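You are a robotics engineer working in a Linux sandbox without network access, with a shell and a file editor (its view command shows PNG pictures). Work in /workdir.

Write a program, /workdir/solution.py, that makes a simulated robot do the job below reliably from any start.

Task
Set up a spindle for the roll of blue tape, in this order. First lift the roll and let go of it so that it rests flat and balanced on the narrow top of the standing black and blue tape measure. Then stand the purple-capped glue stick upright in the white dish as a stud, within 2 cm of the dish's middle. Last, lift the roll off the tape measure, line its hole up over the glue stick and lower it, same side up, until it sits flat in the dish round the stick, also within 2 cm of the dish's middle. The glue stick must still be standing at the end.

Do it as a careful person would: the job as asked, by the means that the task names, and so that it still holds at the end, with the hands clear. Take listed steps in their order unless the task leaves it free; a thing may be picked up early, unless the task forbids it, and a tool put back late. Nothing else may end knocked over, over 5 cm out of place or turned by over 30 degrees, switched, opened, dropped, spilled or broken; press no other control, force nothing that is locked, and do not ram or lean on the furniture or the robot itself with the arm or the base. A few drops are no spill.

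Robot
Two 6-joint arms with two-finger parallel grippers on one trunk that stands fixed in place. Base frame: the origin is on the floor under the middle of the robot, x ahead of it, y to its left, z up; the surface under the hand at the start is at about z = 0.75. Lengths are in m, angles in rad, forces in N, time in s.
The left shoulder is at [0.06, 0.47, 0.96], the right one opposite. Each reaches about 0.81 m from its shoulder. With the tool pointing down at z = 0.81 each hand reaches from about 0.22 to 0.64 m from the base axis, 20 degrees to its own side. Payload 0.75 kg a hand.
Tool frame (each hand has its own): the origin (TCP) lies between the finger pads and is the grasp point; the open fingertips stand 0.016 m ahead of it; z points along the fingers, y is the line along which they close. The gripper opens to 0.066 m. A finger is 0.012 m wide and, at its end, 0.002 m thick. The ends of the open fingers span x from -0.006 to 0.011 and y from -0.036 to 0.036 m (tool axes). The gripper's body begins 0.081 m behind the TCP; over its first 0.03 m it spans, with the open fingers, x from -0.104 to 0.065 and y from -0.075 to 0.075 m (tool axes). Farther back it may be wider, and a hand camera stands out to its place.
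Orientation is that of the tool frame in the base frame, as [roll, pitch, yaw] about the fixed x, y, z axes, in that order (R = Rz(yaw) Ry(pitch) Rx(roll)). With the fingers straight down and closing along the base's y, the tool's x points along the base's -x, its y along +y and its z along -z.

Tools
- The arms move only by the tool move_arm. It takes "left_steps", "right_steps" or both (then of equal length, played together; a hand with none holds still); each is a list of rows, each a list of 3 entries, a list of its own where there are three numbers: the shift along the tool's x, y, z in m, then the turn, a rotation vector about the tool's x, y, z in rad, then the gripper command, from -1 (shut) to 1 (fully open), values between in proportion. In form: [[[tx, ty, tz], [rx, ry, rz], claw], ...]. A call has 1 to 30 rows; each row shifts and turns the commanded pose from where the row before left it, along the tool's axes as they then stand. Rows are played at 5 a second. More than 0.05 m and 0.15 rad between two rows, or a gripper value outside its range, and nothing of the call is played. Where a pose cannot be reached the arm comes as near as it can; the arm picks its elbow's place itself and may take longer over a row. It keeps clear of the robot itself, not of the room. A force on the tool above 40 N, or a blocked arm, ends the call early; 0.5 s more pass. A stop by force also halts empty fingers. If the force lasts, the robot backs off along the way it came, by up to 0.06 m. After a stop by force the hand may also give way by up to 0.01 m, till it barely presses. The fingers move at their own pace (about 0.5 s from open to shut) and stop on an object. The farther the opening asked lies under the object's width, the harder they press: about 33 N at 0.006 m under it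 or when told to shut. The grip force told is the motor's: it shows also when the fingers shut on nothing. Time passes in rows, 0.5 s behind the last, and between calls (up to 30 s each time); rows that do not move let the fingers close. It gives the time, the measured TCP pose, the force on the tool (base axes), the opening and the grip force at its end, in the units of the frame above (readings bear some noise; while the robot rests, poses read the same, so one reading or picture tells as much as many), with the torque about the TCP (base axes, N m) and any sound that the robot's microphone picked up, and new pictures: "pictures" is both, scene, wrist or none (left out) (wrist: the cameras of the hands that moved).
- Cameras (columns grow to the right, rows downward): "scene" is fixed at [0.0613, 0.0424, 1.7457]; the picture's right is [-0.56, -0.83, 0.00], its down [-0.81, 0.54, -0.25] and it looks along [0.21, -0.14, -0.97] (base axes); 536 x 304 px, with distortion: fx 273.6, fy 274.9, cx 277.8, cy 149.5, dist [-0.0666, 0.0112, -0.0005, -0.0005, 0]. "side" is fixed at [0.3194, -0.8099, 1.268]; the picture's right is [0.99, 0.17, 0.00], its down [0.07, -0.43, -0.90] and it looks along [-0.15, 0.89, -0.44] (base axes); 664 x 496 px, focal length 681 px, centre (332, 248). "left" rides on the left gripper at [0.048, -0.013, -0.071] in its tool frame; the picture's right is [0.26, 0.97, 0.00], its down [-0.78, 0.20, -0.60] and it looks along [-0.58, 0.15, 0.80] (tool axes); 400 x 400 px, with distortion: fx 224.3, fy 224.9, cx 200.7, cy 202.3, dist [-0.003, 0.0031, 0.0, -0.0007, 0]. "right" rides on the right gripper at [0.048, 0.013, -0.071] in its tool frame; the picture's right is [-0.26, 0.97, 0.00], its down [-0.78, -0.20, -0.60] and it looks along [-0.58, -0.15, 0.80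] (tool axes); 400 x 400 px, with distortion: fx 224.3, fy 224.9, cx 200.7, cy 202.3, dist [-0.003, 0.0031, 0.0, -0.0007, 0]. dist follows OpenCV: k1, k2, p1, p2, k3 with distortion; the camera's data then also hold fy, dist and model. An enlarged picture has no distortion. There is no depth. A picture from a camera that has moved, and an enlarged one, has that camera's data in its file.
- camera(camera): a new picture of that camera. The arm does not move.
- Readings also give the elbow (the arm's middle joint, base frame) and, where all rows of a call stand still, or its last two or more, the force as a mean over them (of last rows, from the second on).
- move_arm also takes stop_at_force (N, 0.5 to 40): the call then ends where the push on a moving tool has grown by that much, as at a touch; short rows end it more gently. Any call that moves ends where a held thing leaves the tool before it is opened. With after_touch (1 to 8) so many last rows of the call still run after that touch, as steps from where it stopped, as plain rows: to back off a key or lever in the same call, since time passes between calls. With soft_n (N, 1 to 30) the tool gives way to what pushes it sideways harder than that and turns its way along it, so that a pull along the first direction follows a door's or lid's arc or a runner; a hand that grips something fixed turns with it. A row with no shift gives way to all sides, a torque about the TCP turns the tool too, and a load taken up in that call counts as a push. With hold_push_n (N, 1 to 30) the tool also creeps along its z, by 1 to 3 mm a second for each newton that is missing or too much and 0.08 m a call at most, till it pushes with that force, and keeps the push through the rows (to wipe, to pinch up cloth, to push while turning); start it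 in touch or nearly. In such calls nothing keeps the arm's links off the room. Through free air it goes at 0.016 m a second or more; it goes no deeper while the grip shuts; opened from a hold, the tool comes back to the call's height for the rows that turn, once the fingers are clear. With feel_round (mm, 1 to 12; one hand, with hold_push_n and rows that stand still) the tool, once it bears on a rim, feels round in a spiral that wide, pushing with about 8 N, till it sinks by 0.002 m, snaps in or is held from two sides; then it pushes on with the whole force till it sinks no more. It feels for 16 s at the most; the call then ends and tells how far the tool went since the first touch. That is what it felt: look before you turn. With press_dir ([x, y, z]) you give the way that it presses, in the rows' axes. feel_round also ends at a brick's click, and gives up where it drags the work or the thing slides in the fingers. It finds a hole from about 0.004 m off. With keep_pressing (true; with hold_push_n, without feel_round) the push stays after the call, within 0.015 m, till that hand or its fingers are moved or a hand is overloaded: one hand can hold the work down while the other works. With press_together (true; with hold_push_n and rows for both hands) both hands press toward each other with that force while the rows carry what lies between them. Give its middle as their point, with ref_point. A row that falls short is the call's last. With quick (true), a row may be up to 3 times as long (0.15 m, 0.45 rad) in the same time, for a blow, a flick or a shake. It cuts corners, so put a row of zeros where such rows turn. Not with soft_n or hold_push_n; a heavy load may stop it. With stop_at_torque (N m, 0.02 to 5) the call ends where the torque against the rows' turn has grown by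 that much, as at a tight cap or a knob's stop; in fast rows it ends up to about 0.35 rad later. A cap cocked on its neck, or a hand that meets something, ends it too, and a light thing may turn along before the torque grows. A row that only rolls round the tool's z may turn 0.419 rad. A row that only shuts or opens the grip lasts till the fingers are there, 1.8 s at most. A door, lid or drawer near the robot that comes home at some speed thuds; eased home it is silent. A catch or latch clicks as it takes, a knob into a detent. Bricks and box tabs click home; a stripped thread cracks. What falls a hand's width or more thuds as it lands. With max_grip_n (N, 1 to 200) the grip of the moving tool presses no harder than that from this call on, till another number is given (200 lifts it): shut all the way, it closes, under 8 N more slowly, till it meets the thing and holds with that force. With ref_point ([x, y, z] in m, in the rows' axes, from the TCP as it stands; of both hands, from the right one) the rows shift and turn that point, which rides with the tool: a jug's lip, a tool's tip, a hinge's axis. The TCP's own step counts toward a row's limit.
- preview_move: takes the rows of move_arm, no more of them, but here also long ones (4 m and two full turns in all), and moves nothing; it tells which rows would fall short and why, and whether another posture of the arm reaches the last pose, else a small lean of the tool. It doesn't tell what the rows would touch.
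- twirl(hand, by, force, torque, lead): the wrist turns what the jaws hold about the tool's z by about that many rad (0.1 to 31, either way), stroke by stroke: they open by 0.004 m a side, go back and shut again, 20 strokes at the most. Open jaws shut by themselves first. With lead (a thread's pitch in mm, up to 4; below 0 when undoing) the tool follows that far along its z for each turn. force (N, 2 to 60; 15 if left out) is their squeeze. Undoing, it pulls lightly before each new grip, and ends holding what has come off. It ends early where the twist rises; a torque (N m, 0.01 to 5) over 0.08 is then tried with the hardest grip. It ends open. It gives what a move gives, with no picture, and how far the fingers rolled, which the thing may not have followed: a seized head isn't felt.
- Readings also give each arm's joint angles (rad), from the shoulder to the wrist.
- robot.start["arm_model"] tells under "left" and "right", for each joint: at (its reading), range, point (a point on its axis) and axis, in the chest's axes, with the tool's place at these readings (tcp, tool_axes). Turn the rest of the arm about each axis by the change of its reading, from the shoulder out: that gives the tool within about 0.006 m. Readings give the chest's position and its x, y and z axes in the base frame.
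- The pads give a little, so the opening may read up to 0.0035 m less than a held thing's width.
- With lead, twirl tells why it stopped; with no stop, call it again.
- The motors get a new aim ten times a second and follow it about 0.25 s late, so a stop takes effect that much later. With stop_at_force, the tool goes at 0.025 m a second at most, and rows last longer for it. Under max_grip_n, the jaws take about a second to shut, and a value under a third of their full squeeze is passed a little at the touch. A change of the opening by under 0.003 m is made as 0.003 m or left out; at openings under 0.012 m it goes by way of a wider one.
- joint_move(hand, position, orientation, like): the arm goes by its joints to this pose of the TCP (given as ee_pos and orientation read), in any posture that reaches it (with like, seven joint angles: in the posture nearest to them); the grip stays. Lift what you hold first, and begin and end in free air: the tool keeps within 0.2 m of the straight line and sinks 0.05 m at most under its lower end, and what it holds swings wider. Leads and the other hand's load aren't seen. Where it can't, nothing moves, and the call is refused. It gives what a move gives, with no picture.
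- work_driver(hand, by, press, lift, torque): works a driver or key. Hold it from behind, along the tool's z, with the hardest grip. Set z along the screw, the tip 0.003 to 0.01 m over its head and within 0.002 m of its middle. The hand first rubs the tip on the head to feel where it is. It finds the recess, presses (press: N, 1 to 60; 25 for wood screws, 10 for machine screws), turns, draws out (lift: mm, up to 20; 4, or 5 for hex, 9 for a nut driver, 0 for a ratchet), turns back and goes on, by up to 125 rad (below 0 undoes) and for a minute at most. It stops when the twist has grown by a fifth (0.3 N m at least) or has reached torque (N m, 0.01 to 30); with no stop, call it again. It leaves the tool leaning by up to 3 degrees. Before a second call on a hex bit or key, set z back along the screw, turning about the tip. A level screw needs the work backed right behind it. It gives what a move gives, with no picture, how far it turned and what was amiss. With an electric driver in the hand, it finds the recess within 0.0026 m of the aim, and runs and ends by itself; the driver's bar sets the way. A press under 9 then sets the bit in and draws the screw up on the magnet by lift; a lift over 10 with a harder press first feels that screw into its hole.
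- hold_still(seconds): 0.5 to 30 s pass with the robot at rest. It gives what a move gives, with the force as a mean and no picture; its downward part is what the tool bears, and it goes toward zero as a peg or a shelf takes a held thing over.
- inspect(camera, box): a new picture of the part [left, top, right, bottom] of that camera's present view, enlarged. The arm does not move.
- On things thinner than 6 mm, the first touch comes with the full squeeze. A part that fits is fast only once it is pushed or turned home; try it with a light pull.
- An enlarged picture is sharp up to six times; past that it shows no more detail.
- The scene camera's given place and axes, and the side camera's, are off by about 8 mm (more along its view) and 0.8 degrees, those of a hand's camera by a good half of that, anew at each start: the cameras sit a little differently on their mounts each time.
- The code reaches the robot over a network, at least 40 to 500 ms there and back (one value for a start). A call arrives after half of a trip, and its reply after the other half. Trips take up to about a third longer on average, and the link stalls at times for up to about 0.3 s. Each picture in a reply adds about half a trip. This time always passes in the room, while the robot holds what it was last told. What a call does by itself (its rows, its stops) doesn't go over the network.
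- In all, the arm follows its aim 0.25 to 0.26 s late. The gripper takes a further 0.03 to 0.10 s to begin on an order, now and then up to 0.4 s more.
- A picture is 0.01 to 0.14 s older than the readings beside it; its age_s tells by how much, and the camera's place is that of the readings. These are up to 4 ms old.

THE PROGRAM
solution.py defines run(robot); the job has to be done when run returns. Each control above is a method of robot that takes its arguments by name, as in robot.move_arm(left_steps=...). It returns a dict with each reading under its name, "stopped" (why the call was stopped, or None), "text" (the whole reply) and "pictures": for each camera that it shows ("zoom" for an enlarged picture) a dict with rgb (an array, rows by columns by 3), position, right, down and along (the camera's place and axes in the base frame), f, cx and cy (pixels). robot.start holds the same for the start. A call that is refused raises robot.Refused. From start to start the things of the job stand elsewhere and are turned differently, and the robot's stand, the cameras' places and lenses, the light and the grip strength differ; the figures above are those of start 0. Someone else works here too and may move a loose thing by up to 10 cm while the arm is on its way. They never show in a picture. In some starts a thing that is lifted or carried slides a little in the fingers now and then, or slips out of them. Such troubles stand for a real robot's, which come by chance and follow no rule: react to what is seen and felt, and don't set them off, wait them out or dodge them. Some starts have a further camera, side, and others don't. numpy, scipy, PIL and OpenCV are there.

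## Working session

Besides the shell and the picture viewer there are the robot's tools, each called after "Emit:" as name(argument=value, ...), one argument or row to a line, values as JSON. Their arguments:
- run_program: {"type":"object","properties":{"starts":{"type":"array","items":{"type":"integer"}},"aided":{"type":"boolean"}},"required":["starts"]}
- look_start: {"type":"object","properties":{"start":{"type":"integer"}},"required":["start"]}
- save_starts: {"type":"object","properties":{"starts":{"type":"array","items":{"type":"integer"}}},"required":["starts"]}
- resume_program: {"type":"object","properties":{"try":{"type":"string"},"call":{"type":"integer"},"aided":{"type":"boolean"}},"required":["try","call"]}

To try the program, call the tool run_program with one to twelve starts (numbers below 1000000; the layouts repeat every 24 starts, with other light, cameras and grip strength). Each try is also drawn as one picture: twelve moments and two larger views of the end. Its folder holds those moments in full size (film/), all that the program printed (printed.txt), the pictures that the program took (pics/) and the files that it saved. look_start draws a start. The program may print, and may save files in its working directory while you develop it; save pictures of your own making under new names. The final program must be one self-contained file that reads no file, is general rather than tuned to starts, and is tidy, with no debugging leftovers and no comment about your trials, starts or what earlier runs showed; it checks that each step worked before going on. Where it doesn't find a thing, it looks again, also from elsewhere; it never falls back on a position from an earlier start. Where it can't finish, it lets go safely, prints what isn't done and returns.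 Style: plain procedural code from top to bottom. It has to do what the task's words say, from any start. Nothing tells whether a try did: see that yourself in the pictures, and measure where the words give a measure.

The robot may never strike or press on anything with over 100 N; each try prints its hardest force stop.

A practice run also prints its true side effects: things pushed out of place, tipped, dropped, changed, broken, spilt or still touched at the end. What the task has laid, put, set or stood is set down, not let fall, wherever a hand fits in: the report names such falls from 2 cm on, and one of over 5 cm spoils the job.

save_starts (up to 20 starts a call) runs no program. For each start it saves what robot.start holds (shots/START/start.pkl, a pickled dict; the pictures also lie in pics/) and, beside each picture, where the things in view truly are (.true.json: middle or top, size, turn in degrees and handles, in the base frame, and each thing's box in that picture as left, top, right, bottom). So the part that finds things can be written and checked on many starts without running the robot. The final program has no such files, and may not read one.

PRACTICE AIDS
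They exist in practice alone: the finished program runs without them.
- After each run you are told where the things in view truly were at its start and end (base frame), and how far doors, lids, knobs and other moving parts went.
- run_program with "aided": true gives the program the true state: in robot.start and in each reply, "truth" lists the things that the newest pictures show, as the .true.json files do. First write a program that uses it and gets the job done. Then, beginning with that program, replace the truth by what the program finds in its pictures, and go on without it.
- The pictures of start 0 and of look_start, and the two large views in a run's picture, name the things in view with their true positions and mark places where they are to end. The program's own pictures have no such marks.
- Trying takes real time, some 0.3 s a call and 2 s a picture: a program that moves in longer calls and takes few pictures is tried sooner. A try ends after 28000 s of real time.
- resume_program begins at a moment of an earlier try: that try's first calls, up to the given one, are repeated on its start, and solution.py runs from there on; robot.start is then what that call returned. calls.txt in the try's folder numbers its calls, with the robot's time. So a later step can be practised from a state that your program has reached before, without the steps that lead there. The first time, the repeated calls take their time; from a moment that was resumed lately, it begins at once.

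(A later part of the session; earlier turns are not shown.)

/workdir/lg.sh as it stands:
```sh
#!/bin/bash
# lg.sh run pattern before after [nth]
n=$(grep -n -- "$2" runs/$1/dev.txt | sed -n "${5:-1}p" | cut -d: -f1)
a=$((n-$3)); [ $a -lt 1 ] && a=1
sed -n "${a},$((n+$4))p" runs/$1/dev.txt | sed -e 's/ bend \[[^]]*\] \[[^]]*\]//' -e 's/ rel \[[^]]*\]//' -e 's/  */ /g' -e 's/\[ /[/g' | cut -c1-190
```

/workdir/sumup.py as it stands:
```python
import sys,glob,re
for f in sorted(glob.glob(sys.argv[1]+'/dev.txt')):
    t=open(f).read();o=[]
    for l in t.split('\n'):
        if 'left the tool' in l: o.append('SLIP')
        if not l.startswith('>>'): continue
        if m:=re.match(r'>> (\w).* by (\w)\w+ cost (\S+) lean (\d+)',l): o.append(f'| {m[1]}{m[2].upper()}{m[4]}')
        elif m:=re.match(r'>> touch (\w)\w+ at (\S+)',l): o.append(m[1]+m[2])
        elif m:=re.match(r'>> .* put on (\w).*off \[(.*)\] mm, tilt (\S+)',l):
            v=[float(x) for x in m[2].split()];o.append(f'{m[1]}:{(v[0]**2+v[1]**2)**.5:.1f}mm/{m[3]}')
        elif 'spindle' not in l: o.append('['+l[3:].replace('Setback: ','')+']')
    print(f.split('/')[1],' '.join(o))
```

Emit:
run_program(
  starts=[75,76,77,78,79,80,81,82,83,84,85,86],
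  aided=true,
)

```text
start 75: the program ran to its end; ended at 516 s after 441 calls; force stops 0; side effects: none; picture: runs/036_start75/film.png
truly, at the start (base frame, m): insulating tape middle [0.363, -0.04, 0.759], turned -160.0 degrees; tape measure middle [0.41, 0.144, 0.783], turned 14.0 degrees; glue stick middle [0.428, -0.423, 0.798], turned -95.0 degrees; trinket dish middle [0.384, -0.168, 0.762], turned 118.0 degrees; spool of fishing line middle [0.365, -0.512, 0.76], turned -90.0 degrees; scale hook middle [0.531, 0.017, 0.757], turned to -0.1 degrees (shut -100.0, open 100.0); battery lid catch middle [0.586, 0.001, 0.778], turned to -0.0 degrees (shut 0.0, open 30.0); battery lid middle [0.6, 0.016, 0.778], turned to -0.0 degrees (shut 0.0, open 120.0); scale zero button middle [0.648, 0.015, 0.78], slid to -0.0 (shut 0.0, open 0.002); scale power button middle [0.649, 0.033, 0.78], slid to -0.0 (shut 0.0, open 0.002); scale unit button middle [0.648, -0.002, 0.78], slid to -0.0 (shut 0.0, open 0.002); fish scale middle [0.655, 0.015, 0.764], turned -91.0 degrees; shad lure middle [0.634, 0.231, 0.757], turned -99.0 degrees; small link pack middle [0.667, 0.166, 0.754], turned -77.0 degrees; pliers middle [0.743, -0.502, 0.758], turned -82.0 degrees
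truly, at the end (base frame, m): insulating tape middle [0.383, -0.169, 0.767], turned 164.0 degrees; tape measure middle [0.41, 0.144, 0.783], turned 14.0 degrees; glue stick middle [0.384, -0.167, 0.806], turned -59.0 degrees; trinket dish middle [0.384, -0.168, 0.762], turned 118.0 degrees; spool of fishing line middle [0.365, -0.512, 0.76], turned -90.0 degrees; laptop charger middle [0.275, 0.84, 0.8], turned -90.0 degrees; charging cord middle [0.61, 0.565, 0.755]
truly, parts that move: scale hook turns from -100 (shut) to 100 (open) degrees: -0.1 at the start, -0.1 to -0.1 on the way, -0.1 at the end; battery lid catch turns from 0 (shut) to 30 (open) degrees: -0 at the start, -0 to -0 on the way, -0 at the end; battery lid turns from 0 (shut) to 120 (open) degrees: -0 at the start, -0 to -0 on the way, -0 at the end; scale zero button slides from 0 (shut) to 2 (open) mm: -0 at the start, -0 to -0 on the way, -0 at the end; scale power button slides from 0 (shut) to 2 (open) mm: -0 at the start, -0 to -0 on the way, -0 at the end; scale unit button slides from 0 (shut) to 2 (open) mm: -0 at the start, -0 to -0 on the way, -0 at the end; scale ring turns from -100 (shut) to 100 (open) degrees: 15.1 at the start, 15.1 to 15.1 on the way, 15.1 at the end; load stem slides from -1 (shut) to 6 (open) mm: -0 at the start, -0 to -0 on the way, -0 at the end
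The spindle is set up.
calls 441 fits 146 cpu 17

start 76: the program ran to its end; ended at 396 s after 383 calls; force stops 0; side effects: none; picture: runs/036_start76/film.png
truly, at the start (base frame, m): insulating tape middle [0.301, -0.076, 0.759], turned -177.0 degrees; tape measure middle [0.284, 0.107, 0.783], turned 169.0 degrees; glue stick middle [0.426, -0.405, 0.798], turned 132.0 degrees; trinket dish middle [0.304, -0.401, 0.762], turned -80.0 degrees; spool of fishing line middle [0.365, -0.588, 0.76], turned -90.0 degrees; scale hook middle [0.531, -0.083, 0.757], turned to -0.1 degrees (shut -100.0, open 100.0); battery lid middle [0.6, -0.085, 0.778], turned to -0.0 degrees (shut 0.0, open 120.0); scale power button middle [0.648, -0.068, 0.78], slid to -0.0 (shut 0.0, open 0.002); scale zero button middle [0.648, -0.085, 0.78], slid to -0.0 (shut 0.0, open 0.002); scale unit button middle [0.648, -0.103, 0.78], slid to -0.0 (shut 0.0, open 0.002); fish scale middle [0.655, -0.085, 0.764], turned -91.0 degrees; shad lure middle [0.634, 0.131, 0.757], turned -99.0 degrees; small link pack middle [0.667, 0.065, 0.754], turned -77.0 degrees
truly, at the end (base frame, m): insulating tape middle [0.304, -0.403, 0.767], turned -156.0 degrees; tape measure middle [0.284, 0.107, 0.783], turned 169.0 degrees; glue stick middle [0.306, -0.401, 0.806], turned 139.0 degrees; trinket dish middle [0.304, -0.401, 0.762], turned -80.0 degrees; spool of fishing line middle [0.365, -0.588, 0.76], turned -90.0 degrees; laptop charger middle [0.275, 0.74, 0.8], turned -90.0 degrees; charging cord middle [0.61, 0.465, 0.755]; large firm cushion middle [0.696, 0.644, 0.8], turned -90.0 degrees
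truly, parts that move: scale hook turns from -100 (shut) to 100 (open) degrees: -0.1 at the start, -0.1 to -0.1 on the way, -0.1 at the end; battery lid turns from 0 (shut) to 120 (open) degrees: -0 at the start, -0 to -0 on the way, -0 at the end; scale power button slides from 0 (shut) to 2 (open) mm: -0 at the start, -0 to -0 on the way, -0 at the end; scale zero button slides from 0 (shut) to 2 (open) mm: -0 at the start, -0 to -0 on the way, -0 at the end; scale unit button slides from 0 (shut) to 2 (open) mm: -0 at the start, -0 to -0 on the way, -0 at the end; link pack lid turns from 0 (shut) to 170 (open) degrees: -0 at the start, -0 to -0 on the way, -0 at the end; load stem slides from -1 (shut) to 6 (open) mm: -0 at the start, -0 to -0 on the way, -0 at the end; scale ring turns from -100 (shut) to 100 (open) degrees: 15.1 at the start, 15.1 to 15.1 on the way, 15.1 at the end
Setback: the roll is not where it was.
The spindle is set up.
calls 383 fits 148 cpu 18

start 77: the program ran to its end; ended at 318 s after 337 calls; force stops 0; side effects: none; picture: runs/036_start77/film.png
truly, at the start (base frame, m): insulating tape middle [0.269, 0.173, 0.759], turned 25.0 degrees; tape measure middle [0.438, 0.336, 0.783], turned -135.0 degrees; glue stick middle [0.253, -0.149, 0.798], turned -53.0 degrees; trinket dish middle [0.458, 0.089, 0.762], turned 63.0 degrees; shad lure middle [0.634, 0.231, 0.757], turned -99.0 degrees; scale hook middle [0.531, 0.017, 0.757], turned to -0.1 degrees (shut -100.0, open 100.0); spool of fishing line middle [0.365, -0.322, 0.76], turned -90.0 degrees; scale ring middle [0.557, 0.016, 0.764], turned to 15.1 degrees (shut -100.0, open 100.0); small link pack middle [0.667, 0.166, 0.754], turned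 -77.0 degrees; earphone lead middle [0.692, 0.426, 0.751]; charging cord middle [0.61, 0.565, 0.755]; perch lure middle [0.721, 0.316, 0.757], turned -81.0 degrees; link pack lid middle [0.703, 0.171, 0.76], turned to -0.0 degrees (shut 0.0, open 170.0); battery lid middle [0.6, 0.016, 0.778], turned to -0.0 degrees (shut 0.0, open 120.0); lamp shade middle [0.764, 0.499, 0.999], turned to -0.0 degrees (shut -35.0, open 50.0)
truly, at the end (base frame, m): insulating tape middle [0.46, 0.09, 0.767], turned 34.0 degrees; tape measure middle [0.437, 0.336, 0.783], turned -135.0 degrees; glue stick middle [0.461, 0.09, 0.806], turned -15.0 degrees; trinket dish middle [0.458, 0.089, 0.762], turned 63.0 degrees; spool of fishing line middle [0.365, -0.322, 0.76], turned -90.0 degrees; laptop charger middle [0.275, 0.84, 0.8], turned -90.0 degrees; charging cord middle [0.61, 0.565, 0.755]
truly, parts that move: scale hook turns from -100 (shut) to 100 (open) degrees: -0.1 at the start, -0.1 to -0.1 on the way, -0.1 at the end; scale ring turns from -100 (shut) to 100 (open) degrees: 15.1 at the start, 15.1 to 15.1 on the way, 15.1 at the end; link pack lid turns from 0 (shut) to 170 (open) degrees: -0 at the start, -0 to -0 on the way, -0 at the end; battery lid turns from 0 (shut) to 120 (open) degrees: -0 at the start, -0 to -0 on the way, -0 at the end; lamp shade turns from -35 (shut) to 50 (open) degrees: -0 at the start, -0 to -0 on the way, -0 at the end; scale power button slides from 0 (shut) to 2 (open) mm: -0 at the start, -0 to -0 on the way, -0 at the end; scale zero button slides from 0 (shut) to 2 (open) mm: -0 at the start, -0 to -0 on the way, -0 at the end; scale unit button slides from 0 (shut) to 2 (open) mm: -0 at the start, -0 to -0 on the way, -0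 at the end
The spindle is set up.
calls 337 fits 132 cpu 16

start 78: the program ran to its end; ended at 384 s after 381 calls; force stops 0; side effects: none; picture: runs/036_start78/film.png
truly, at the start (base frame, m): insulating tape middle [0.322, 0.044, 0.759], turned 57.0 degrees; tape measure middle [0.393, 0.168, 0.783], turned 41.0 degrees; glue stick middle [0.432, -0.271, 0.798], turned 153.0 degrees; trinket dish middle [0.45, 0.013, 0.762], turned -82.0 degrees; scale hook middle [0.531, -0.033, 0.757], turned to -0.1 degrees (shut -100.0, open 100.0); scale ring middle [0.557, -0.034, 0.764], turned to 15.1 degrees (shut -100.0, open 100.0); load stem middle [0.568, -0.034, 0.764], slid to -0.0 (shut -0.001, open 0.006); battery lid middle [0.6, -0.035, 0.778], turned to -0.0 degrees (shut 0.0, open 120.0); treble hook middle [0.6, 0.196, 0.757], turned 170.0 degrees; treble hook middle [0.608, 0.146, 0.757], turned 175.0 degrees; shad lure middle [0.634, 0.181, 0.757], turned -99.0 degrees; scale unit button middle [0.648, -0.053, 0.78], slid to -0.0 (shut 0.0, open 0.002); spool of fishing line middle [0.462, -0.41, 0.76], turned -90.0 degrees; scale zero button middle [0.648, -0.035, 0.78], slid to -0.0 (shut 0.0, open 0.002); scale power button middle [0.648, -0.018, 0.78], slid to -0.0 (shut 0.0, open 0.002); fish scale middle [0.655, -0.035, 0.764], turned -91.0 degrees
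truly, at the end (base frame, m): insulating tape middle [0.446, 0.011, 0.767], turned 68.0 degrees; tape measure middle [0.393, 0.168, 0.783], turned 42.0 degrees; glue stick middle [0.446, 0.009, 0.806], turned -180.0 degrees; trinket dish middle [0.449, 0.012, 0.762], turned -82.0 degrees; spool of fishing line middle [0.462, -0.41, 0.76], turned -90.0 degrees; laptop charger middle [0.275, 0.79, 0.8], turned -90.0 degrees; charging cord middle [0.61, 0.515, 0.755]
truly, parts that move: scale hook turns from -100 (shut) to 100 (open) degrees: -0.1 at the start, -0.1 to -0.1 on the way, -0.1 at the end; scale ring turns from -100 (shut) to 100 (open) degrees: 15.1 at the start, 15.1 to 15.1 on the way, 15.1 at the end; load stem slides from -1 (shut) to 6 (open) mm: -0 at the start, -0 to -0 on the way, -0 at the end; battery lid turns from 0 (shut) to 120 (open) degrees: -0 at the start, -0 to -0 on the way, -0 at the end; scale unit button slides from 0 (shut) to 2 (open) mm: -0 at the start, -0 to -0 on the way, -0 at the end; scale zero button slides from 0 (shut) to 2 (open) mm: -0 at the start, -0 to -0 on the way, -0 at the end; scale power button slides from 0 (shut) to 2 (open) mm: -0 at the start, -0 to -0 on the way, -0 at the end; link pack lid turns from 0 (shut) to 170 (open) degrees: -0 at the start, -0 to -0 on the way, -0 at the end
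Setback: the hand does not line up.
The spindle is set up.
calls 381 fits 132 cpu 15

start 79: the program ran to its end; ended at 384 s after 449 calls; force stops 0; side effects: none; picture: runs/036_start79/film.png
truly, at the start (base frame, m): insulating tape middle [0.383, 0.086, 0.759], turned -173.0 degrees; tape measure middle [0.461, 0.07, 0.783], turned 89.0 degrees; glue stick middle [0.342, -0.377, 0.798], turned 18.0 degrees; trinket dish middle [0.382, -0.187, 0.762], turned 12.0 degrees; spool of fishing line middle [0.365, -0.447, 0.76], turned -90.0 degrees; scale hook middle [0.531, -0.033, 0.757], turned to -0.1 degrees (shut -100.0, open 100.0); battery lid middle [0.6, -0.035, 0.778], turned to -0.0 degrees (shut 0.0, open 120.0); scale power button middle [0.648, -0.018, 0.78], slid to -0.0 (shut 0.0, open 0.002); scale zero button middle [0.648, -0.035, 0.78], slid to -0.0 (shut 0.0, open 0.002); treble hook middle [0.608, 0.146, 0.757], turned 175.0 degrees; scale unit button middle [0.648, -0.053, 0.78], slid to -0.0 (shut 0.0, open 0.002); fish scale middle [0.655, -0.035, 0.764], turned -91.0 degrees; mouse pad middle [0.709, -0.195, 0.751], turned -91.0 degrees; computer mouse middle [0.728, -0.173, 0.771], turned -80.0 degrees; shad lure middle [0.634, 0.181, 0.757], turned -99.0 degrees; small link pack middle [0.667, 0.115, 0.754], turned -77.0 degrees
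truly, at the end (base frame, m): insulating tape middle [0.381, -0.187, 0.767], turned 117.0 degrees; tape measure middle [0.462, 0.07, 0.783], turned 89.0 degrees; glue stick middle [0.381, -0.186, 0.806], turned 45.0 degrees; trinket dish middle [0.382, -0.187, 0.762], turned 12.0 degrees; spool of fishing line middle [0.365, -0.447, 0.76], turned -90.0 degrees; laptop charger middle [0.275, 0.79, 0.8], turned -90.0 degrees; charging cord middle [0.61, 0.515, 0.755]
truly, parts that move: scale hook turns from -100 (shut) to 100 (open) degrees: -0.1 at the start, -0.1 to -0.1 on the way, -0.1 at the end; battery lid turns from 0 (shut) to 120 (open) degrees: -0 at the start, -0 to -0 on the way, -0 at the end; scale power button slides from 0 (shut) to 2 (open) mm: -0 at the start, -0 to -0 on the way, -0 at the end; scale zero button slides from 0 (shut) to 2 (open) mm: -0 at the start, -0 to -0 on the way, -0 at the end; scale unit button slides from 0 (shut) to 2 (open) mm: -0 at the start, -0 to -0 on the way, -0 at the end; link pack lid turns from 0 (shut) to 170 (open) degrees: -0 at the start, -0 to -0 on the way, -0 at the end; scale ring turns from -100 (shut) to 100 (open) degrees: 15.1 at the start, 15.1 to 15.1 on the way, 15.1 at the end; battery lid catch turns from 0 (shut) to 30 (open) degrees: -0 at the start, -0 to -0 on the way, -0 at the end
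The spindle is set up.
calls 449 fits 146 cpu 18

start 80: the program ran to its end; ended at 417 s after 485 calls; force stops 0; side effects: none; picture: runs/036_start80/film.png
truly, at the start (base frame, m): insulating tape middle [0.399, 0.038, 0.759], turned -140.0 degrees; tape measure middle [0.42, 0.192, 0.783], turned -12.0 degrees; glue stick middle [0.297, -0.181, 0.798], turned -98.0 degrees; trinket dish middle [0.45, -0.107, 0.762], turned -76.0 degrees; scale hook middle [0.531, -0.083, 0.757], turned to -0.1 degrees (shut -100.0, open 100.0); spool of fishing line middle [0.365, -0.428, 0.76], turned -90.0 degrees; battery lid catch middle [0.586, -0.099, 0.778], turned to -0.0 degrees (shut 0.0, open 30.0); battery lid middle [0.6, -0.085, 0.778], turned to -0.0 degrees (shut 0.0, open 120.0); scale unit button middle [0.648, -0.103, 0.78], slid to -0.0 (shut 0.0, open 0.002); scale zero button middle [0.648, -0.085, 0.78], slid to -0.0 (shut 0.0, open 0.002); fish scale middle [0.655, -0.085, 0.764], turned -91.0 degrees; shad lure middle [0.634, 0.131, 0.757], turned -99.0 degrees; mouse pad middle [0.709, -0.245, 0.751], turned -91.0 degrees; computer mouse middle [0.728, -0.223, 0.771], turned -80.0 degrees
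truly, at the end (base frame, m): insulating tape middle [0.448, -0.106, 0.767], turned -170.0 degrees; tape measure middle [0.42, 0.191, 0.783], turned -12.0 degrees; glue stick middle [0.449, -0.106, 0.806], turned -107.0 degrees; trinket dish middle [0.45, -0.107, 0.762], turned -76.0 degrees; spool of fishing line middle [0.365, -0.428, 0.76], turned -90.0 degrees; laptop charger middle [0.275, 0.74, 0.8], turned -90.0 degrees; lamp plug middle [0.275, 0.835, 0.786], turned -90.0 degrees; charging cord middle [0.61, 0.465, 0.755]
truly, parts that move: scale hook turns from -100 (shut) to 100 (open) degrees: -0.1 at the start, -0.1 to -0.1 on the way, -0.1 at the end; battery lid catch turns from 0 (shut) to 30 (open) degrees: -0 at the start, -0 to -0 on the way, -0 at the end; battery lid turns from 0 (shut) to 120 (open) degrees: -0 at the start, -0 to -0 on the way, -0 at the end; scale unit button slides from 0 (shut) to 2 (open) mm: -0 at the start, -0 to -0 on the way, -0 at the end; scale zero button slides from 0 (shut) to 2 (open) mm: -0 at the start, -0 to -0 on the way, -0 at the end; link pack lid turns from 0 (shut) to 170 (open) degrees: -0 at the start, -0 to -0 on the way, -0 at the end; scale power button slides from 0 (shut) to 2 (open) mm: -0 at the start, -0 to -0 on the way, -0 at the end; load stem slides from -1 (shut) to 6 (open) mm: -0 at the start, -0 to -0 on the way, -0 at the end
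Setback: the roll is not where it was.
The spindle is set up.
calls 485 fits 160 cpu 20

start 81: the program ran to its end; ended at 319 s after 327 calls; force stops 0; side effects: none; picture: runs/036_start81/film.png
truly, at the start (base frame, m): insulating tape middle [0.276, 0.187, 0.759], turned 152.0 degrees; tape measure middle [0.224, 0.345, 0.783], turned 62.0 degrees; glue stick middle [0.444, -0.096, 0.798], turned 5.0 degrees; trinket dish middle [0.293, -0.012, 0.762], turned -55.0 degrees; scale hook middle [0.363, 0.316, 0.757], turned to -0.1 degrees (shut -100.0, open 100.0); load stem middle [0.39, 0.342, 0.764], slid to -0.0 (shut -0.001, open 0.006); battery lid middle [0.413, 0.365, 0.778], turned to -0.0 degrees (shut 0.0, open 120.0); scale unit button middle [0.46, 0.386, 0.78], slid to -0.0 (shut 0.0, open 0.002); scale zero button middle [0.448, 0.398, 0.78], slid to -0.0 (shut 0.0, open 0.002); scale power button middle [0.436, 0.411, 0.78], slid to -0.0 (shut 0.0, open 0.002); fish scale middle [0.452, 0.403, 0.764], turned -46.0 degrees; computer mouse middle [0.601, 0.357, 0.771], turned -35.0 degrees; mouse pad middle [0.604, 0.329, 0.751], turned -45.0 degrees; treble hook middle [0.291, 0.498, 0.757], turned -140.0 degrees; spool of fishing line middle [0.607, -0.162, 0.76], turned -45.0 degrees; small link pack middle [0.355, 0.518, 0.754], turned -32.0 degrees
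truly, at the end (base frame, m): insulating tape middle [0.292, -0.013, 0.767], turned 151.0 degrees; tape measure middle [0.224, 0.345, 0.783], turned 62.0 degrees; glue stick middle [0.294, -0.012, 0.806], turned 25.0 degrees; trinket dish middle [0.293, -0.012, 0.762], turned -55.0 degrees; treble hook middle [0.291, 0.498, 0.757], turned -140.0 degrees; shad lure middle [0.285, 0.541, 0.757], turned -54.0 degrees; split ring middle [0.262, 0.537, 0.756], turned -145.0 degrees; treble hook middle [0.25, 0.528, 0.757], turned -145.0 degrees; link pack lid middle [0.376, 0.547, 0.76], turned to -0.0 degrees (shut 0.0, open 170.0); small link pack middle [0.355, 0.518, 0.754], turned -32.0 degrees; scale power button middle [0.436, 0.411, 0.78], slid to -0.0 (shut 0.0, open 0.002); battery lid middle [0.413, 0.365, 0.778], turned to -0.0 degrees (shut 0.0, open 120.0); scale zero button middle [0.448, 0.398, 0.78], slid to -0.0 (shut 0.0, open 0.002); perch lure middle [0.286, 0.663, 0.757], turned -36.0 degrees; scale unit button middle [0.46, 0.386, 0.78], slid to -0.0 (shut 0.0, open 0.002); fish scale middle [0.452, 0.403, 0.764], turned -46.0 degrees
truly, parts that move: scale hook turns from -100 (shut) to 100 (open) degrees: -0.1 at the start, -0.1 to -0.1 on the way, -0.1 at the end; load stem slides from -1 (shut) to 6 (open) mm: -0 at the start, -0 to -0 on the way, -0 at the end; battery lid turns from 0 (shut) to 120 (open) degrees: -0 at the start, -0 to -0 on the way, -0 at the end; scale unit button slides from 0 (shut) to 2 (open) mm: -0 at the start, -0 to -0 on the way, -0 at the end; scale zero button slides from 0 (shut) to 2 (open) mm: -0 at the start, -0 to -0 on the way, -0 at the end; scale power button slides from 0 (shut) to 2 (open) mm: -0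 at the start, -0 to -0 on the way, -0 at the end; link pack lid turns from 0 (shut) to 170 (open) degrees: -0 at the start, -0 to -0 on the way, -0 at the end; lamp shade turns from -35 (shut) to 50 (open) degrees: -0 at the start, -0 to -0 on the way, -0 at the end
The spindle is set up.
calls 327 fits 132 cpu 15

start 82: the program ran to its end; ended at 693 s after 682 calls; force stops 0; side effects: none; picture: runs/036_start82/film.png
truly, at the start (base frame, m): insulating tape middle [0.27, -0.075, 0.759], turned -50.0 degrees; tape measure middle [0.302, 0.084, 0.783], turned -166.0 degrees; glue stick middle [0.455, -0.507, 0.798], turned 176.0 degrees; trinket dish middle [0.306, -0.301, 0.762], turned -13.0 degrees; scale hook middle [0.531, -0.033, 0.757], turned to -0.1 degrees (shut -100.0, open 100.0); scale ring middle [0.557, -0.034, 0.764], turned to 15.1 degrees (shut -100.0, open 100.0); load stem middle [0.568, -0.034, 0.764], slid to -0.0 (shut -0.001, open 0.006); battery lid middle [0.6, -0.034, 0.778], turned to -0.0 degrees (shut 0.0, open 120.0); spool of fishing line middle [0.365, -0.565, 0.76], turned -90.0 degrees; scale zero button middle [0.648, -0.035, 0.78], slid to -0.0 (shut 0.0, open 0.002); scale unit button middle [0.648, -0.052, 0.78], slid to -0.0 (shut 0.0, open 0.002); scale power button middle [0.649, -0.017, 0.78], slid to -0.0 (shut 0.0, open 0.002); fish scale middle [0.655, -0.035, 0.764], turned -91.0 degrees
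truly, at the end (base frame, m): insulating tape middle [0.309, -0.305, 0.767], turned -48.0 degrees; tape measure middle [0.302, 0.085, 0.783], turned -166.0 degrees; glue stick middle [0.309, -0.304, 0.806], turned -142.0 degrees; trinket dish middle [0.307, -0.302, 0.762], turned -14.0 degrees; spool of fishing line middle [0.365, -0.565, 0.76], turned -90.0 degrees; charging cord middle [0.61, 0.515, 0.755]
truly, parts that move: scale hook turns from -100 (shut) to 100 (open) degrees: -0.1 at the start, -0.1 to -0.1 on the way, -0.1 at the end; scale ring turns from -100 (shut) to 100 (open) degrees: 15.1 at the start, 15.1 to 15.1 on the way, 15.1 at the end; load stem slides from -1 (shut) to 6 (open) mm: -0 at the start, -0 to -0 on the way, -0 at the end; battery lid turns from 0 (shut) to 120 (open) degrees: -0 at the start, -0 to -0 on the way, -0 at the end; scale zero button slides from 0 (shut) to 2 (open) mm: -0 at the start, -0 to -0 on the way, -0 at the end; scale unit button slides from 0 (shut) to 2 (open) mm: -0 at the start, -0 to -0 on the way, -0 at the end; scale power button slides from 0 (shut) to 2 (open) mm: -0 at the start, -0 to -0 on the way, -0 at the end; link pack lid turns from 0 (shut) to 170 (open) degrees: -0 at the start, -0 to -0 on the way, -0 at the end
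Setback: the roll is not in the fingers.
Setback: the fingers do not pass the roll.
Setback: the fingers do not pass the roll.
Setback: the fingers do not pass the roll.
Setback: the fingers do not pass the roll.
The spindle is set up.
calls 682 fits 264 cpu 33

start 83: the program ran to its end; ended at 684 s after 540 calls; force stops 0; side effects: none; picture: runs/036_start83/film.png
truly, at the start (base frame, m): insulating tape middle [0.334, 0.011, 0.759], turned -31.0 degrees; tape measure middle [0.371, 0.112, 0.783], turned -166.0 degrees; glue stick middle [0.453, -0.335, 0.798], turned 66.0 degrees; trinket dish middle [0.359, -0.229, 0.762], turned 121.0 degrees; scale hook middle [0.581, -0.033, 0.757], turned to -0.1 degrees (shut -100.0, open 100.0); spool of fishing line middle [0.415, -0.595, 0.76], turned -90.0 degrees; battery lid middle [0.65, -0.035, 0.778], turned to -0.0 degrees (shut 0.0, open 120.0); scale power button middle [0.698, -0.018, 0.78], slid to -0.0 (shut 0.0, open 0.002); scale zero button middle [0.698, -0.035, 0.78], slid to -0.0 (shut 0.0, open 0.002); scale unit button middle [0.698, -0.053, 0.78], slid to -0.0 (shut 0.0, open 0.002); fish scale middle [0.705, -0.035, 0.764], turned -91.0 degrees; shad lure middle [0.684, 0.181, 0.757], turned -99.0 degrees
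truly, at the end (base frame, m): insulating tape middle [0.36, -0.229, 0.767], turned -78.0 degrees; tape measure middle [0.371, 0.112, 0.783], turned -166.0 degrees; glue stick middle [0.36, -0.228, 0.806], turned 87.0 degrees; trinket dish middle [0.359, -0.229, 0.762], turned 121.0 degrees; spool of fishing line middle [0.415, -0.595, 0.76], turned -90.0 degrees
truly, parts that move: scale hook turns from -100 (shut) to 100 (open) degrees: -0.1 at the start, -0.1 to -0.1 on the way, -0.1 at the end; battery lid turns from 0 (shut) to 120 (open) degrees: -0 at the start, -0 to -0 on the way, -0 at the end; scale power button slides from 0 (shut) to 2 (open) mm: -0 at the start, -0 to -0 on the way, -0 at the end; scale zero button slides from 0 (shut) to 2 (open) mm: -0 at the start, -0 to -0 on the way, -0 at the end; scale unit button slides from 0 (shut) to 2 (open) mm: -0 at the start, -0 to -0 on the way, -0 at the end; link pack lid turns from 0 (shut) to 170 (open) degrees: -0 at the start, -0 to -0 on the way, -0 at the end; scale ring turns from -100 (shut) to 100 (open) degrees: 15.1 at the start, 15.1 to 15.1 on the way, 15.1 at the end; load stem slides from -1 (shut) to 6 (open) mm: -0 at the start, -0 to -0 on the way, -0 at the end
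The spindle is set up.
calls 540 fits 179 cpu 22

start 84: the program ran to its end; ended at 538 s after 603 calls; force stops 1, the hardest at 40 N; side effects: none; picture: runs/036_start84/film.png
truly, at the start (base frame, m): insulating tape middle [0.435, -0.182, 0.759], turned 16.0 degrees; tape measure middle [0.449, 0.126, 0.783], turned -108.0 degrees; glue stick middle [0.4, -0.43, 0.798], turned 155.0 degrees; trinket dish middle [0.455, -0.299, 0.762], turned -176.0 degrees; scale hook middle [0.581, -0.033, 0.757], turned to -0.1 degrees (shut -100.0, open 100.0); spool of fishing line middle [0.415, -0.569, 0.76], turned -90.0 degrees; battery lid catch middle [0.636, -0.049, 0.778], turned to -0.0 degrees (shut 0.0, open 30.0); battery lid middle [0.65, -0.034, 0.778], turned to -0.0 degrees (shut 0.0, open 120.0); scale power button middle [0.699, -0.017, 0.78], slid to -0.0 (shut 0.0, open 0.002); scale zero button middle [0.698, -0.035, 0.78], slid to -0.0 (shut 0.0, open 0.002); scale unit button middle [0.698, -0.052, 0.78], slid to -0.0 (shut 0.0, open 0.002)
truly, at the end (base frame, m): insulating tape middle [0.453, -0.297, 0.767], turned 8.0 degrees; tape measure middle [0.449, 0.126, 0.783], turned -108.0 degrees; glue stick middle [0.454, -0.298, 0.806], turned 169.0 degrees; trinket dish middle [0.455, -0.299, 0.762], turned -176.0 degrees; spool of fishing line middle [0.415, -0.569, 0.76], turned -90.0 degrees
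truly, parts that move: scale hook turns from -100 (shut) to 100 (open) degrees: -0.1 at the start, -0.1 to -0.1 on the way, -0.1 at the end; battery lid catch turns from 0 (shut) to 30 (open) degrees: -0 at the start, -0 to -0 on the way, -0 at the end; battery lid turns from 0 (shut) to 120 (open) degrees: -0 at the start, -0 to -0 on the way, -0 at the end; scale power button slides from 0 (shut) to 2 (open) mm: -0 at the start, -0 to -0 on the way, -0 at the end; scale zero button slides from 0 (shut) to 2 (open) mm: -0 at the start, -0 to -0 on the way, -0 at the end; scale unit button slides from 0 (shut) to 2 (open) mm: -0 at the start, -0 to -0 on the way, -0 at the end; link pack lid turns from 0 (shut) to 170 (open) degrees: -0 at the start, -0 to -0 on the way, -0 at the end; load stem slides from -1 (shut) to 6 (open) mm: -0 at the start, -0 to -0 on the way, -0 at the end
Setback: the roll is not where it was.
The spindle is set up.
calls 603 fits 184 cpu 23

start 85: the program ran to its end; ended at 468 s after 441 calls; force stops 0; side effects: none; picture: runs/036_start85/film.png
truly, at the start (base frame, m): insulating tape middle [0.488, 0.028, 0.759], turned -3.0 degrees; tape measure middle [0.376, 0.243, 0.783], turned -137.0 degrees; glue stick middle [0.341, -0.33, 0.798], turned 9.0 degrees; trinket dish middle [0.502, -0.162, 0.762], turned -119.0 degrees; spool of fishing line middle [0.415, -0.492, 0.76], turned -90.0 degrees; scale hook middle [0.581, -0.033, 0.757], turned to -0.1 degrees (shut -100.0, open 100.0); scale ring middle [0.607, -0.034, 0.764], turned to 15.1 degrees (shut -100.0, open 100.0); load stem middle [0.618, -0.034, 0.764], slid to -0.0 (shut -0.001, open 0.006)
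truly, at the end (base frame, m): insulating tape middle [0.501, -0.16, 0.767], turned -42.0 degrees; tape measure middle [0.376, 0.243, 0.783], turned -137.0 degrees; glue stick middle [0.502, -0.16, 0.806], turned 19.0 degrees; trinket dish middle [0.502, -0.162, 0.762], turned -119.0 degrees; spool of fishing line middle [0.415, -0.492, 0.76], turned -90.0 degrees
truly, parts that move: scale hook turns from -100 (shut) to 100 (open) degrees: -0.1 at the start, -0.1 to -0.1 on the way, -0.1 at the end; scale ring turns from -100 (shut) to 100 (open) degrees: 15.1 at the start, 15.1 to 15.1 on the way, 15.1 at the end; load stem slides from -1 (shut) to 6 (open) mm: -0 at the start, -0 to -0 on the way, -0 at the end; battery lid turns from 0 (shut) to 120 (open) degrees: -0 at the start, -0 to -0 on the way, -0 at the end; scale power button slides from 0 (shut) to 2 (open) mm: -0 at the start, -0 to -0 on the way, -0 at the end; scale zero button slides from 0 (shut) to 2 (open) mm: -0 at the start, -0 to -0 on the way, -0 at the end; scale unit button slides from 0 (shut) to 2 (open) mm: -0 at the start, -0 to -0 on the way, -0 at the end; link pack lid turns from 0 (shut) to 170 (open) degrees: -0 at the start, -0 to -0 on the way, -0 at the end
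The spindle is set up.
calls 441 fits 145 cpu 18

start 86: the program ran to its end; ended at 432 s after 447 calls; force stops 0; side effects: none; picture: runs/036_start86/film.png
truly, at the start (base frame, m): insulating tape middle [0.311, 0.009, 0.759], turned 74.0 degrees; tape measure middle [0.433, 0.076, 0.783], turned -65.0 degrees; glue stick middle [0.425, -0.353, 0.798], turned -145.0 degrees; trinket dish middle [0.299, -0.238, 0.762], turned -50.0 degrees; scale hook middle [0.531, -0.033, 0.757], turned to -0.1 degrees (shut -100.0, open 100.0); battery lid middle [0.6, -0.034, 0.778], turned to -0.0 degrees (shut 0.0, open 120.0); spool of fishing line middle [0.365, -0.541, 0.76], turned -90.0 degrees; scale zero button middle [0.648, -0.035, 0.78], slid to -0.0 (shut 0.0, open 0.002); scale unit button middle [0.648, -0.052, 0.78], slid to -0.0 (shut 0.0, open 0.002); scale power button middle [0.649, -0.017, 0.78], slid to -0.0 (shut 0.0, open 0.002); fish scale middle [0.655, -0.035, 0.764], turned -91.0 degrees
truly, at the end (base frame, m): insulating tape middle [0.296, -0.237, 0.767], turned 55.0 degrees; tape measure middle [0.433, 0.076, 0.783], turned -65.0 degrees; glue stick middle [0.298, -0.238, 0.806], turned -122.0 degrees; trinket dish middle [0.299, -0.238, 0.762], turned -50.0 degrees; spool of fishing line middle [0.365, -0.541, 0.76], turned -90.0 degrees; charging cord middle [0.61, 0.515, 0.755]
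truly, parts that move: scale hook turns from -100 (shut) to 100 (open) degrees: -0.1 at the start, -0.1 to -0.1 on the way, -0.1 at the end; battery lid turns from 0 (shut) to 120 (open) degrees: -0 at the start, -0 to -0 on the way, -0 at the end; scale zero button slides from 0 (shut) to 2 (open) mm: -0 at the start, -0 to -0 on the way, -0 at the end; scale unit button slides from 0 (shut) to 2 (open) mm: -0 at the start, -0 to -0 on the way, -0 at the end; scale power button slides from 0 (shut) to 2 (open) mm: -0 at the start, -0 to -0 on the way, -0 at the end; link pack lid turns from 0 (shut) to 170 (open) degrees: -0 at the start, -0 to -0 on the way, -0 at the end; battery lid catch turns from 0 (shut) to 30 (open) degrees: -0 at the start, -0 to -0 on the way, -0 at the end; load stem slides from -1 (shut) to 6 (open) mm: -0 at the start, -0 to -0 on the way, -0 at the end
The spindle is set up.
calls 447 fits 162 cpu 20
```

```bash
cd /workdir; python3 sumup.py 'runs/036*' | sed -e 's/\[votes \(-\?[0-9]\)\]/v\1/g'; echo; ./lg.sh 036_start82 "fingers do not pass" 24 1; echo ----; ./lg.sh 036_start84 "STOPPED" 14 8
```

```text
036_start75 | rL20 v1 v1 v2 | rL25 F0.8 t:0.6mm/1.0 | gR0 F1.2 d:0.9mm/0.3 | rL5 T-1.0 N:1.1mm/0.6 | rR0 v1 v2 | rR0 F3.6 g:2.5mm/0.1
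036_start76 | rR25 v1 v2 | rL20 [the roll is not where it was.] | rR25 v1 v2 | rR25 F0.5 t:1.7mm/0.3 | gR0 F0.7 d:1.4mm/0.1 | rR25 F6.4 g:4.4mm/0.9
036_start77 | rL0 v1 v2 | rL0 F1.0 t:1.4mm/1.2 | gL25 F0.6 d:2.5mm/1.2 | rL15 F5.8 g:1.7mm/0.4
036_start78 | rL0 v1 v2 | rL0 F-0.2 t:0.1mm/0.2 | gR25 [the hand does not line up.] F1.0 d:4.1mm/1.1 | rL25 F6.3 g:3.0mm/0.8
036_start79 | rL10 v1 v2 | rL15 F2.1 t:0.9mm/1.7 | gR0 F0.8 d:1.6mm/2.1 | rL10 T1.8 N:2.6mm/0.5 | rR0 v1 v2 | rR0 F8.0 g:2.0mm/0.4
036_start80 | rL5 v1 v2 | rL10 F1.3 t:0.9mm/0.2 | gR5 F0.9 d:1.9mm/0.7 | rL5 T-0.2 N:2.2mm/0.5 | rR15 v1 v2 | rR0 [the roll is not where it was.] | rR0 v1 v2 | rR0 F5.9 g:0.4mm/0.5
036_start81 | rL0 v0 v1 v2 | rL0 F1.2 t:0.8mm/2.2 | gR5 F0.4 d:1.2mm/1.3 | rL0 F6.6 g:1.9mm/0.6
036_start82 | rL20 v1 v2 | rL20 F1.0 t:1.5mm/1.7 | gR0 F1.4 d:0.6mm/0.7 | rR25 SLIP [the roll is not in the fingers.] | rR0 v1 v1 v2 | rR0 [the fingers do not pass the roll.] | rR0 v1 v2 | rR0 [the fingers do not pass the roll.] | rR0 v0 v1 v1 v2 | rR0 [the fingers do not pass the roll.] | rR0 v1 v1 v1 v1 v2 | rR0 [the fingers do not pass the roll.] | rR0 v1 v2 | rR0 T2.6 g:1.6mm/0.2
036_start83 | rL5 v1 v2 | rL5 F1.6 t:6.7mm/5.2 | rL0 F1.7 t:2.3mm/3.0 | gR0 F1.6 d:0.3mm/0.7 | rL5 T2.0 N:1.9mm/1.4 | rR0 v1 v2 | rR0 F7.0 g:0.9mm/0.1
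036_start84 | rR5 v1 v2 | rR5 T0.2 N:1.8mm/0.2 | rL5 v1 v2 | rL5 [the roll is not where it was.] | rL25 v0 v0 v0 v1 v2 | rL25 F0.1 t:2.6mm/2.7 | gR0 F1.1 d:1.1mm/1.7 | rL5 T0.1 N:2.1mm/1.0 | rR5 v1 v2 | rR5 F7.8 g:1.3mm/0.4
036_start85 | rL25 v1 v2 | rL25 F0.5 t:3.9mm/3.4 | gR10 F1.1 d:0.6mm/1.6 | rL5 T-0.5 N:1.7mm/1.0 | rR10 v1 v2 | rR10 F4.3 g:1.1mm/0.3
036_start86 | rL5 v1 v2 | rL5 F-0.4 t:1.0mm/0.4 | gR0 F1.1 d:2.0mm/0.4 | rL5 T-0.1 N:1.3mm/0.4 | rR0 v1 v2 | rR0 F8.6 g:2.1mm/0.7

c329 t344 travel r at [329.7 -294.7 901.6] err [2.4 -1.6 -0.4] rot [-0.2 -0.3 -0.7] gap 65.5 F [1.4 -1.5 0.9]
 fit120 c331 search roll q=0.74 pose [311.2 -314.9 767. ] tilt 0.0 d [0.7 -1.5 -1. ] T[331] [304. -304. 767.] tilt 0 yaw -52.0
 fit121 c332 search roll q=0.21 pose [317.1 -322.5 826. ] tilt 0.1 d [1.3 -2.2 3. ] T[332] [304. -304. 767.] tilt 0 yaw -52.0
>> votes 1
c334 t348 travel r at [308.3 -287.9 898.3] err [1.9 -0.8 -3.7] rot [0.1 0.8 0.3] gap 65.5 F [15. -1.6 -0.7]
 fit122 c336 search roll q=0.70 pose [309.7 -313.6 767. ] tilt 0.0 d [-1.2 -0.6 -0.7] T[336] [304. -304. 767.] tilt 0 yaw -52.0
 fit123 c337 search roll q=0.24 pose [321.8 -317.5 826. ] tilt 0.0 d [4.4 0.9 3. ] T[337] [304. -304. 767.] tilt 0 yaw -52.0
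>> votes 2
>> roll by right cost 0.00 lean 0
c339 t354 travel r at [310. -312.3 901.7] err [-0.1 0.9 -0.3] rot [0.1 0.2 1. ] gap 65.5 F [15.4 1. -0.6]
 fit124 c341 search roll q=0.76 pose [312.2 -318.4 767. ] tilt 0.0 d [0.2 -1.3 2. ] T[341] [304. -304. 767.] tilt 0 yaw -52.0
 fit125 c342 search roll q=0.16 pose [300.4 -314.4 826. ] tilt 0.1 d [2.8 1.4 4.5] T[342] [304. -304. 767.] tilt 0 yaw -52.0
 fit126 c342 search roll q=0.20 pose [301.7 -315.3 826. ] tilt 0.0 d [-7.1 12.3 4.7] T[342] [304. -304. 767.] tilt 0 yaw -52.0
c343 t356 sink r at [310.1 -310. 889.6] err [1.8 -0.1 7.9] rot [0.3 -1.9 -0.9] gap 65.5 F [2.5 -0.4 7.4]
c344 t358 sink r at [309.1 -311.1 870.3] err [0.4 -0.5 0.7] rot [-0. 0.1 0.2] gap 65.5 F [1.7 -0.3 7. ]
c345 t359 sink r at [307.8 -311.3 850.5] err [-0.8 0. 0.2] rot [-0.1 0.1 0.2] gap 65.5 F [2.5 -1.1 7.3]
c346 t360 sink r at [309.1 -310.7 831.8] err [0.6 -0.2 0.5] rot [-0.1 0.1 0.2] gap 65.5 F [4. -0.1 7.6]
 fit127 c347 follow roll q=0.78 pose [307. -313.5 767. ] tilt 0.1 d [-2.5 3.3 -1.5] T[347] [304. -304. 767.] tilt 0 yaw -52.0
c348 t362 sink r at [308.6 -305.7 812.1] err [0.1 -0. 0.3] rot [0.3 -0.1 -0.1] gap 65.5 F [3.1 -1.1 7.4]
 fit128 c349 follow roll q=0.76 pose [307.1 -313.1 767. ] tilt 0.1 d [-0.1 0.5 -0.4] T[349] [304. -304. 767.] tilt 0 yaw -52.0
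c350 t364 lower short -0.7 r at [308.6 -304.9 799.4] err [0.5 0.2 22.3] rot [0.2 0.1 0.1] gap 65.5 F [2.7 -0.4 7. ]
c351 t365 lower short 0.0 r at [308.5 -305. 787.4] err [0.3 0.1 10.3] rot [0.2 0.1 -0. ] gap 65.5 F [2.7 1. 7.7]
c352 t366 lower short -0.3 r at [308.3 -304.8 783.6] err [0.3 0.4 6.5] rot [0.2 0.1 -0. ] gap 65.5 F [3.3 -0.8 7.3]
c353 t367 lower short 1.3 r at [309.1 -304.5 781.4] err [1.1 0.2 4.3] rot [0.1 -0. -0. ] gap 65.5 F [1.2 0.4 12.7]
>> Setback: the fingers do not pass the roll.
c354 t368 rise short -2.6 r at [309. -304.5 781.3] err [-1.3 0.1 -0.1] rot [-0. 0. 0.] gap 65.5 F [-3.4 -0.5 8.3]
----
 fit45 c167 search glue stick q=0.93 pose [393.4 -425.3 798.5] tilt 0.0 d [0.8 -0.7 -0.9] T[167] [400. -430. 798.] tilt 0 yaw 155.0
 fit46 c167 search glue stick q=0.91 pose [393.4 -425.1 798.5] tilt 0.0 d [-16.8 -5.2 -0.4] T[167] [400. -430. 798.] tilt 0 yaw 155.0
 fit47 c167 search glue stick q=0.91 pose [393.4 -425.3 798.5] tilt 0.0 d [18.2 6.8 -2.1] T[167] [400. -430. 798.] tilt 0 yaw 155.0
 fit48 c168 search roll q=0.91 pose [291.6 -86. 759.5] tilt 0.0 d [0. -1.6 -8.7] T[168] [298. -94. 759.] tilt 0 yaw 30.0
 fit49 c169 search tape measure q=0.75 pose [442.5 133.9 784.7] tilt 0.0 d [0.3 -5.4 -5.4] T[169] [449. 126. 783.] tilt 1 yaw -108.0
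 fit50 c169 search tape measure q=0.20 pose [452.9 128.1 784.7] tilt 0.0 d [6.4 -2.5 0.9] T[169] [449. 126. 783.] tilt 1 yaw -108.0
 fit51 c169 search tape measure q=0.22 pose [423. 132.2 784.7] tilt 0.0 d [3.9 3.5 0.7] T[169] [449. 126. 783.] tilt 1 yaw -108.0
>> roll by left cost 1.05 lean 25
c170 t163 travel l at [297. -73.8 890.3] err [-5.9 9.1 -3.7] rot [1.3 0.8 0.5] gap 66.1 F [-21.9 -1.7 -1.8]
 fit52 c172 search roll q=0.99 pose [293.3 -102.8 759.5] tilt 0.0 d [-0.9 0.1 -3.1] T[172] [298. -94. 759.] tilt 0 yaw 30.0
c173 t165 travel l at [285.8 -73. 895.2] err [3.3 -0.8 0.7] rot [-0. -0.2 -0.8] gap 66.1 F [-26.7 0.3 -2.8]
 fit53 c175 search roll q=0.98 pose [292.9 -105.3 759.5] tilt 0.0 d [-3.5 -0.7 0.5] T[175] [298. -94. 759.] tilt 0 yaw 30.0
>> votes 0
c177 t168 travel l at [294.6 -62.6 869.8] err [-2.8 -2.5 -24.7] rot [0.1 2.5 -0.2] gap 66.1 F [21.2 -0.8 -4. ]
 STOPPED stopped in row 1 (left hand): the force on the tool passed its limit at 40 N (the readings are from after the stop); the commanded pose is now the measured one | clock: 169.2 left_e
c178 t169 travel l at [297.5 -63.8 899.8] err [-0.5 -0.3 5.3] rot [0.1 -0.3 0.4] gap 66.1 F [-32.6 -0.8 -5.4]
 fit54 c180 search roll q=0.98 pose [291. -104.4 759.5] tilt 0.0 d [-1.5 -1.5 2. ] T[180] [298. -94. 759.] tilt 0 yaw 30.0
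>> votes 0
c182 t172 travel l at [300.5 -63.4 894.6] err [0.4 -0.7 0.1] rot [-0.1 -0.4 -0.2] gap 66.1 F [-28.9 0.7 -2.9]
 fit55 c184 search roll q=0.98 pose [290.6 -106.1 759.5] tilt 0.0 d [-0.2 1.6 -1.4] T[184] [298. -94. 759.] tilt 0 yaw 30.0
>> votes 0
c186 t176 travel l at [300.5 -63.1 897. ] err [0.5 0.1 2.4] rot [0.1 -0.2 0.4] gap 66.1 F [1.4 0. 4.6]
c187 t177 travel l at [267.1 -76.6 892.1] err [-0.3 2.1 -2.4] rot [-0. 0.2 -0. ] gap 66.1 F [-13.2 0.6 -1.9]
```

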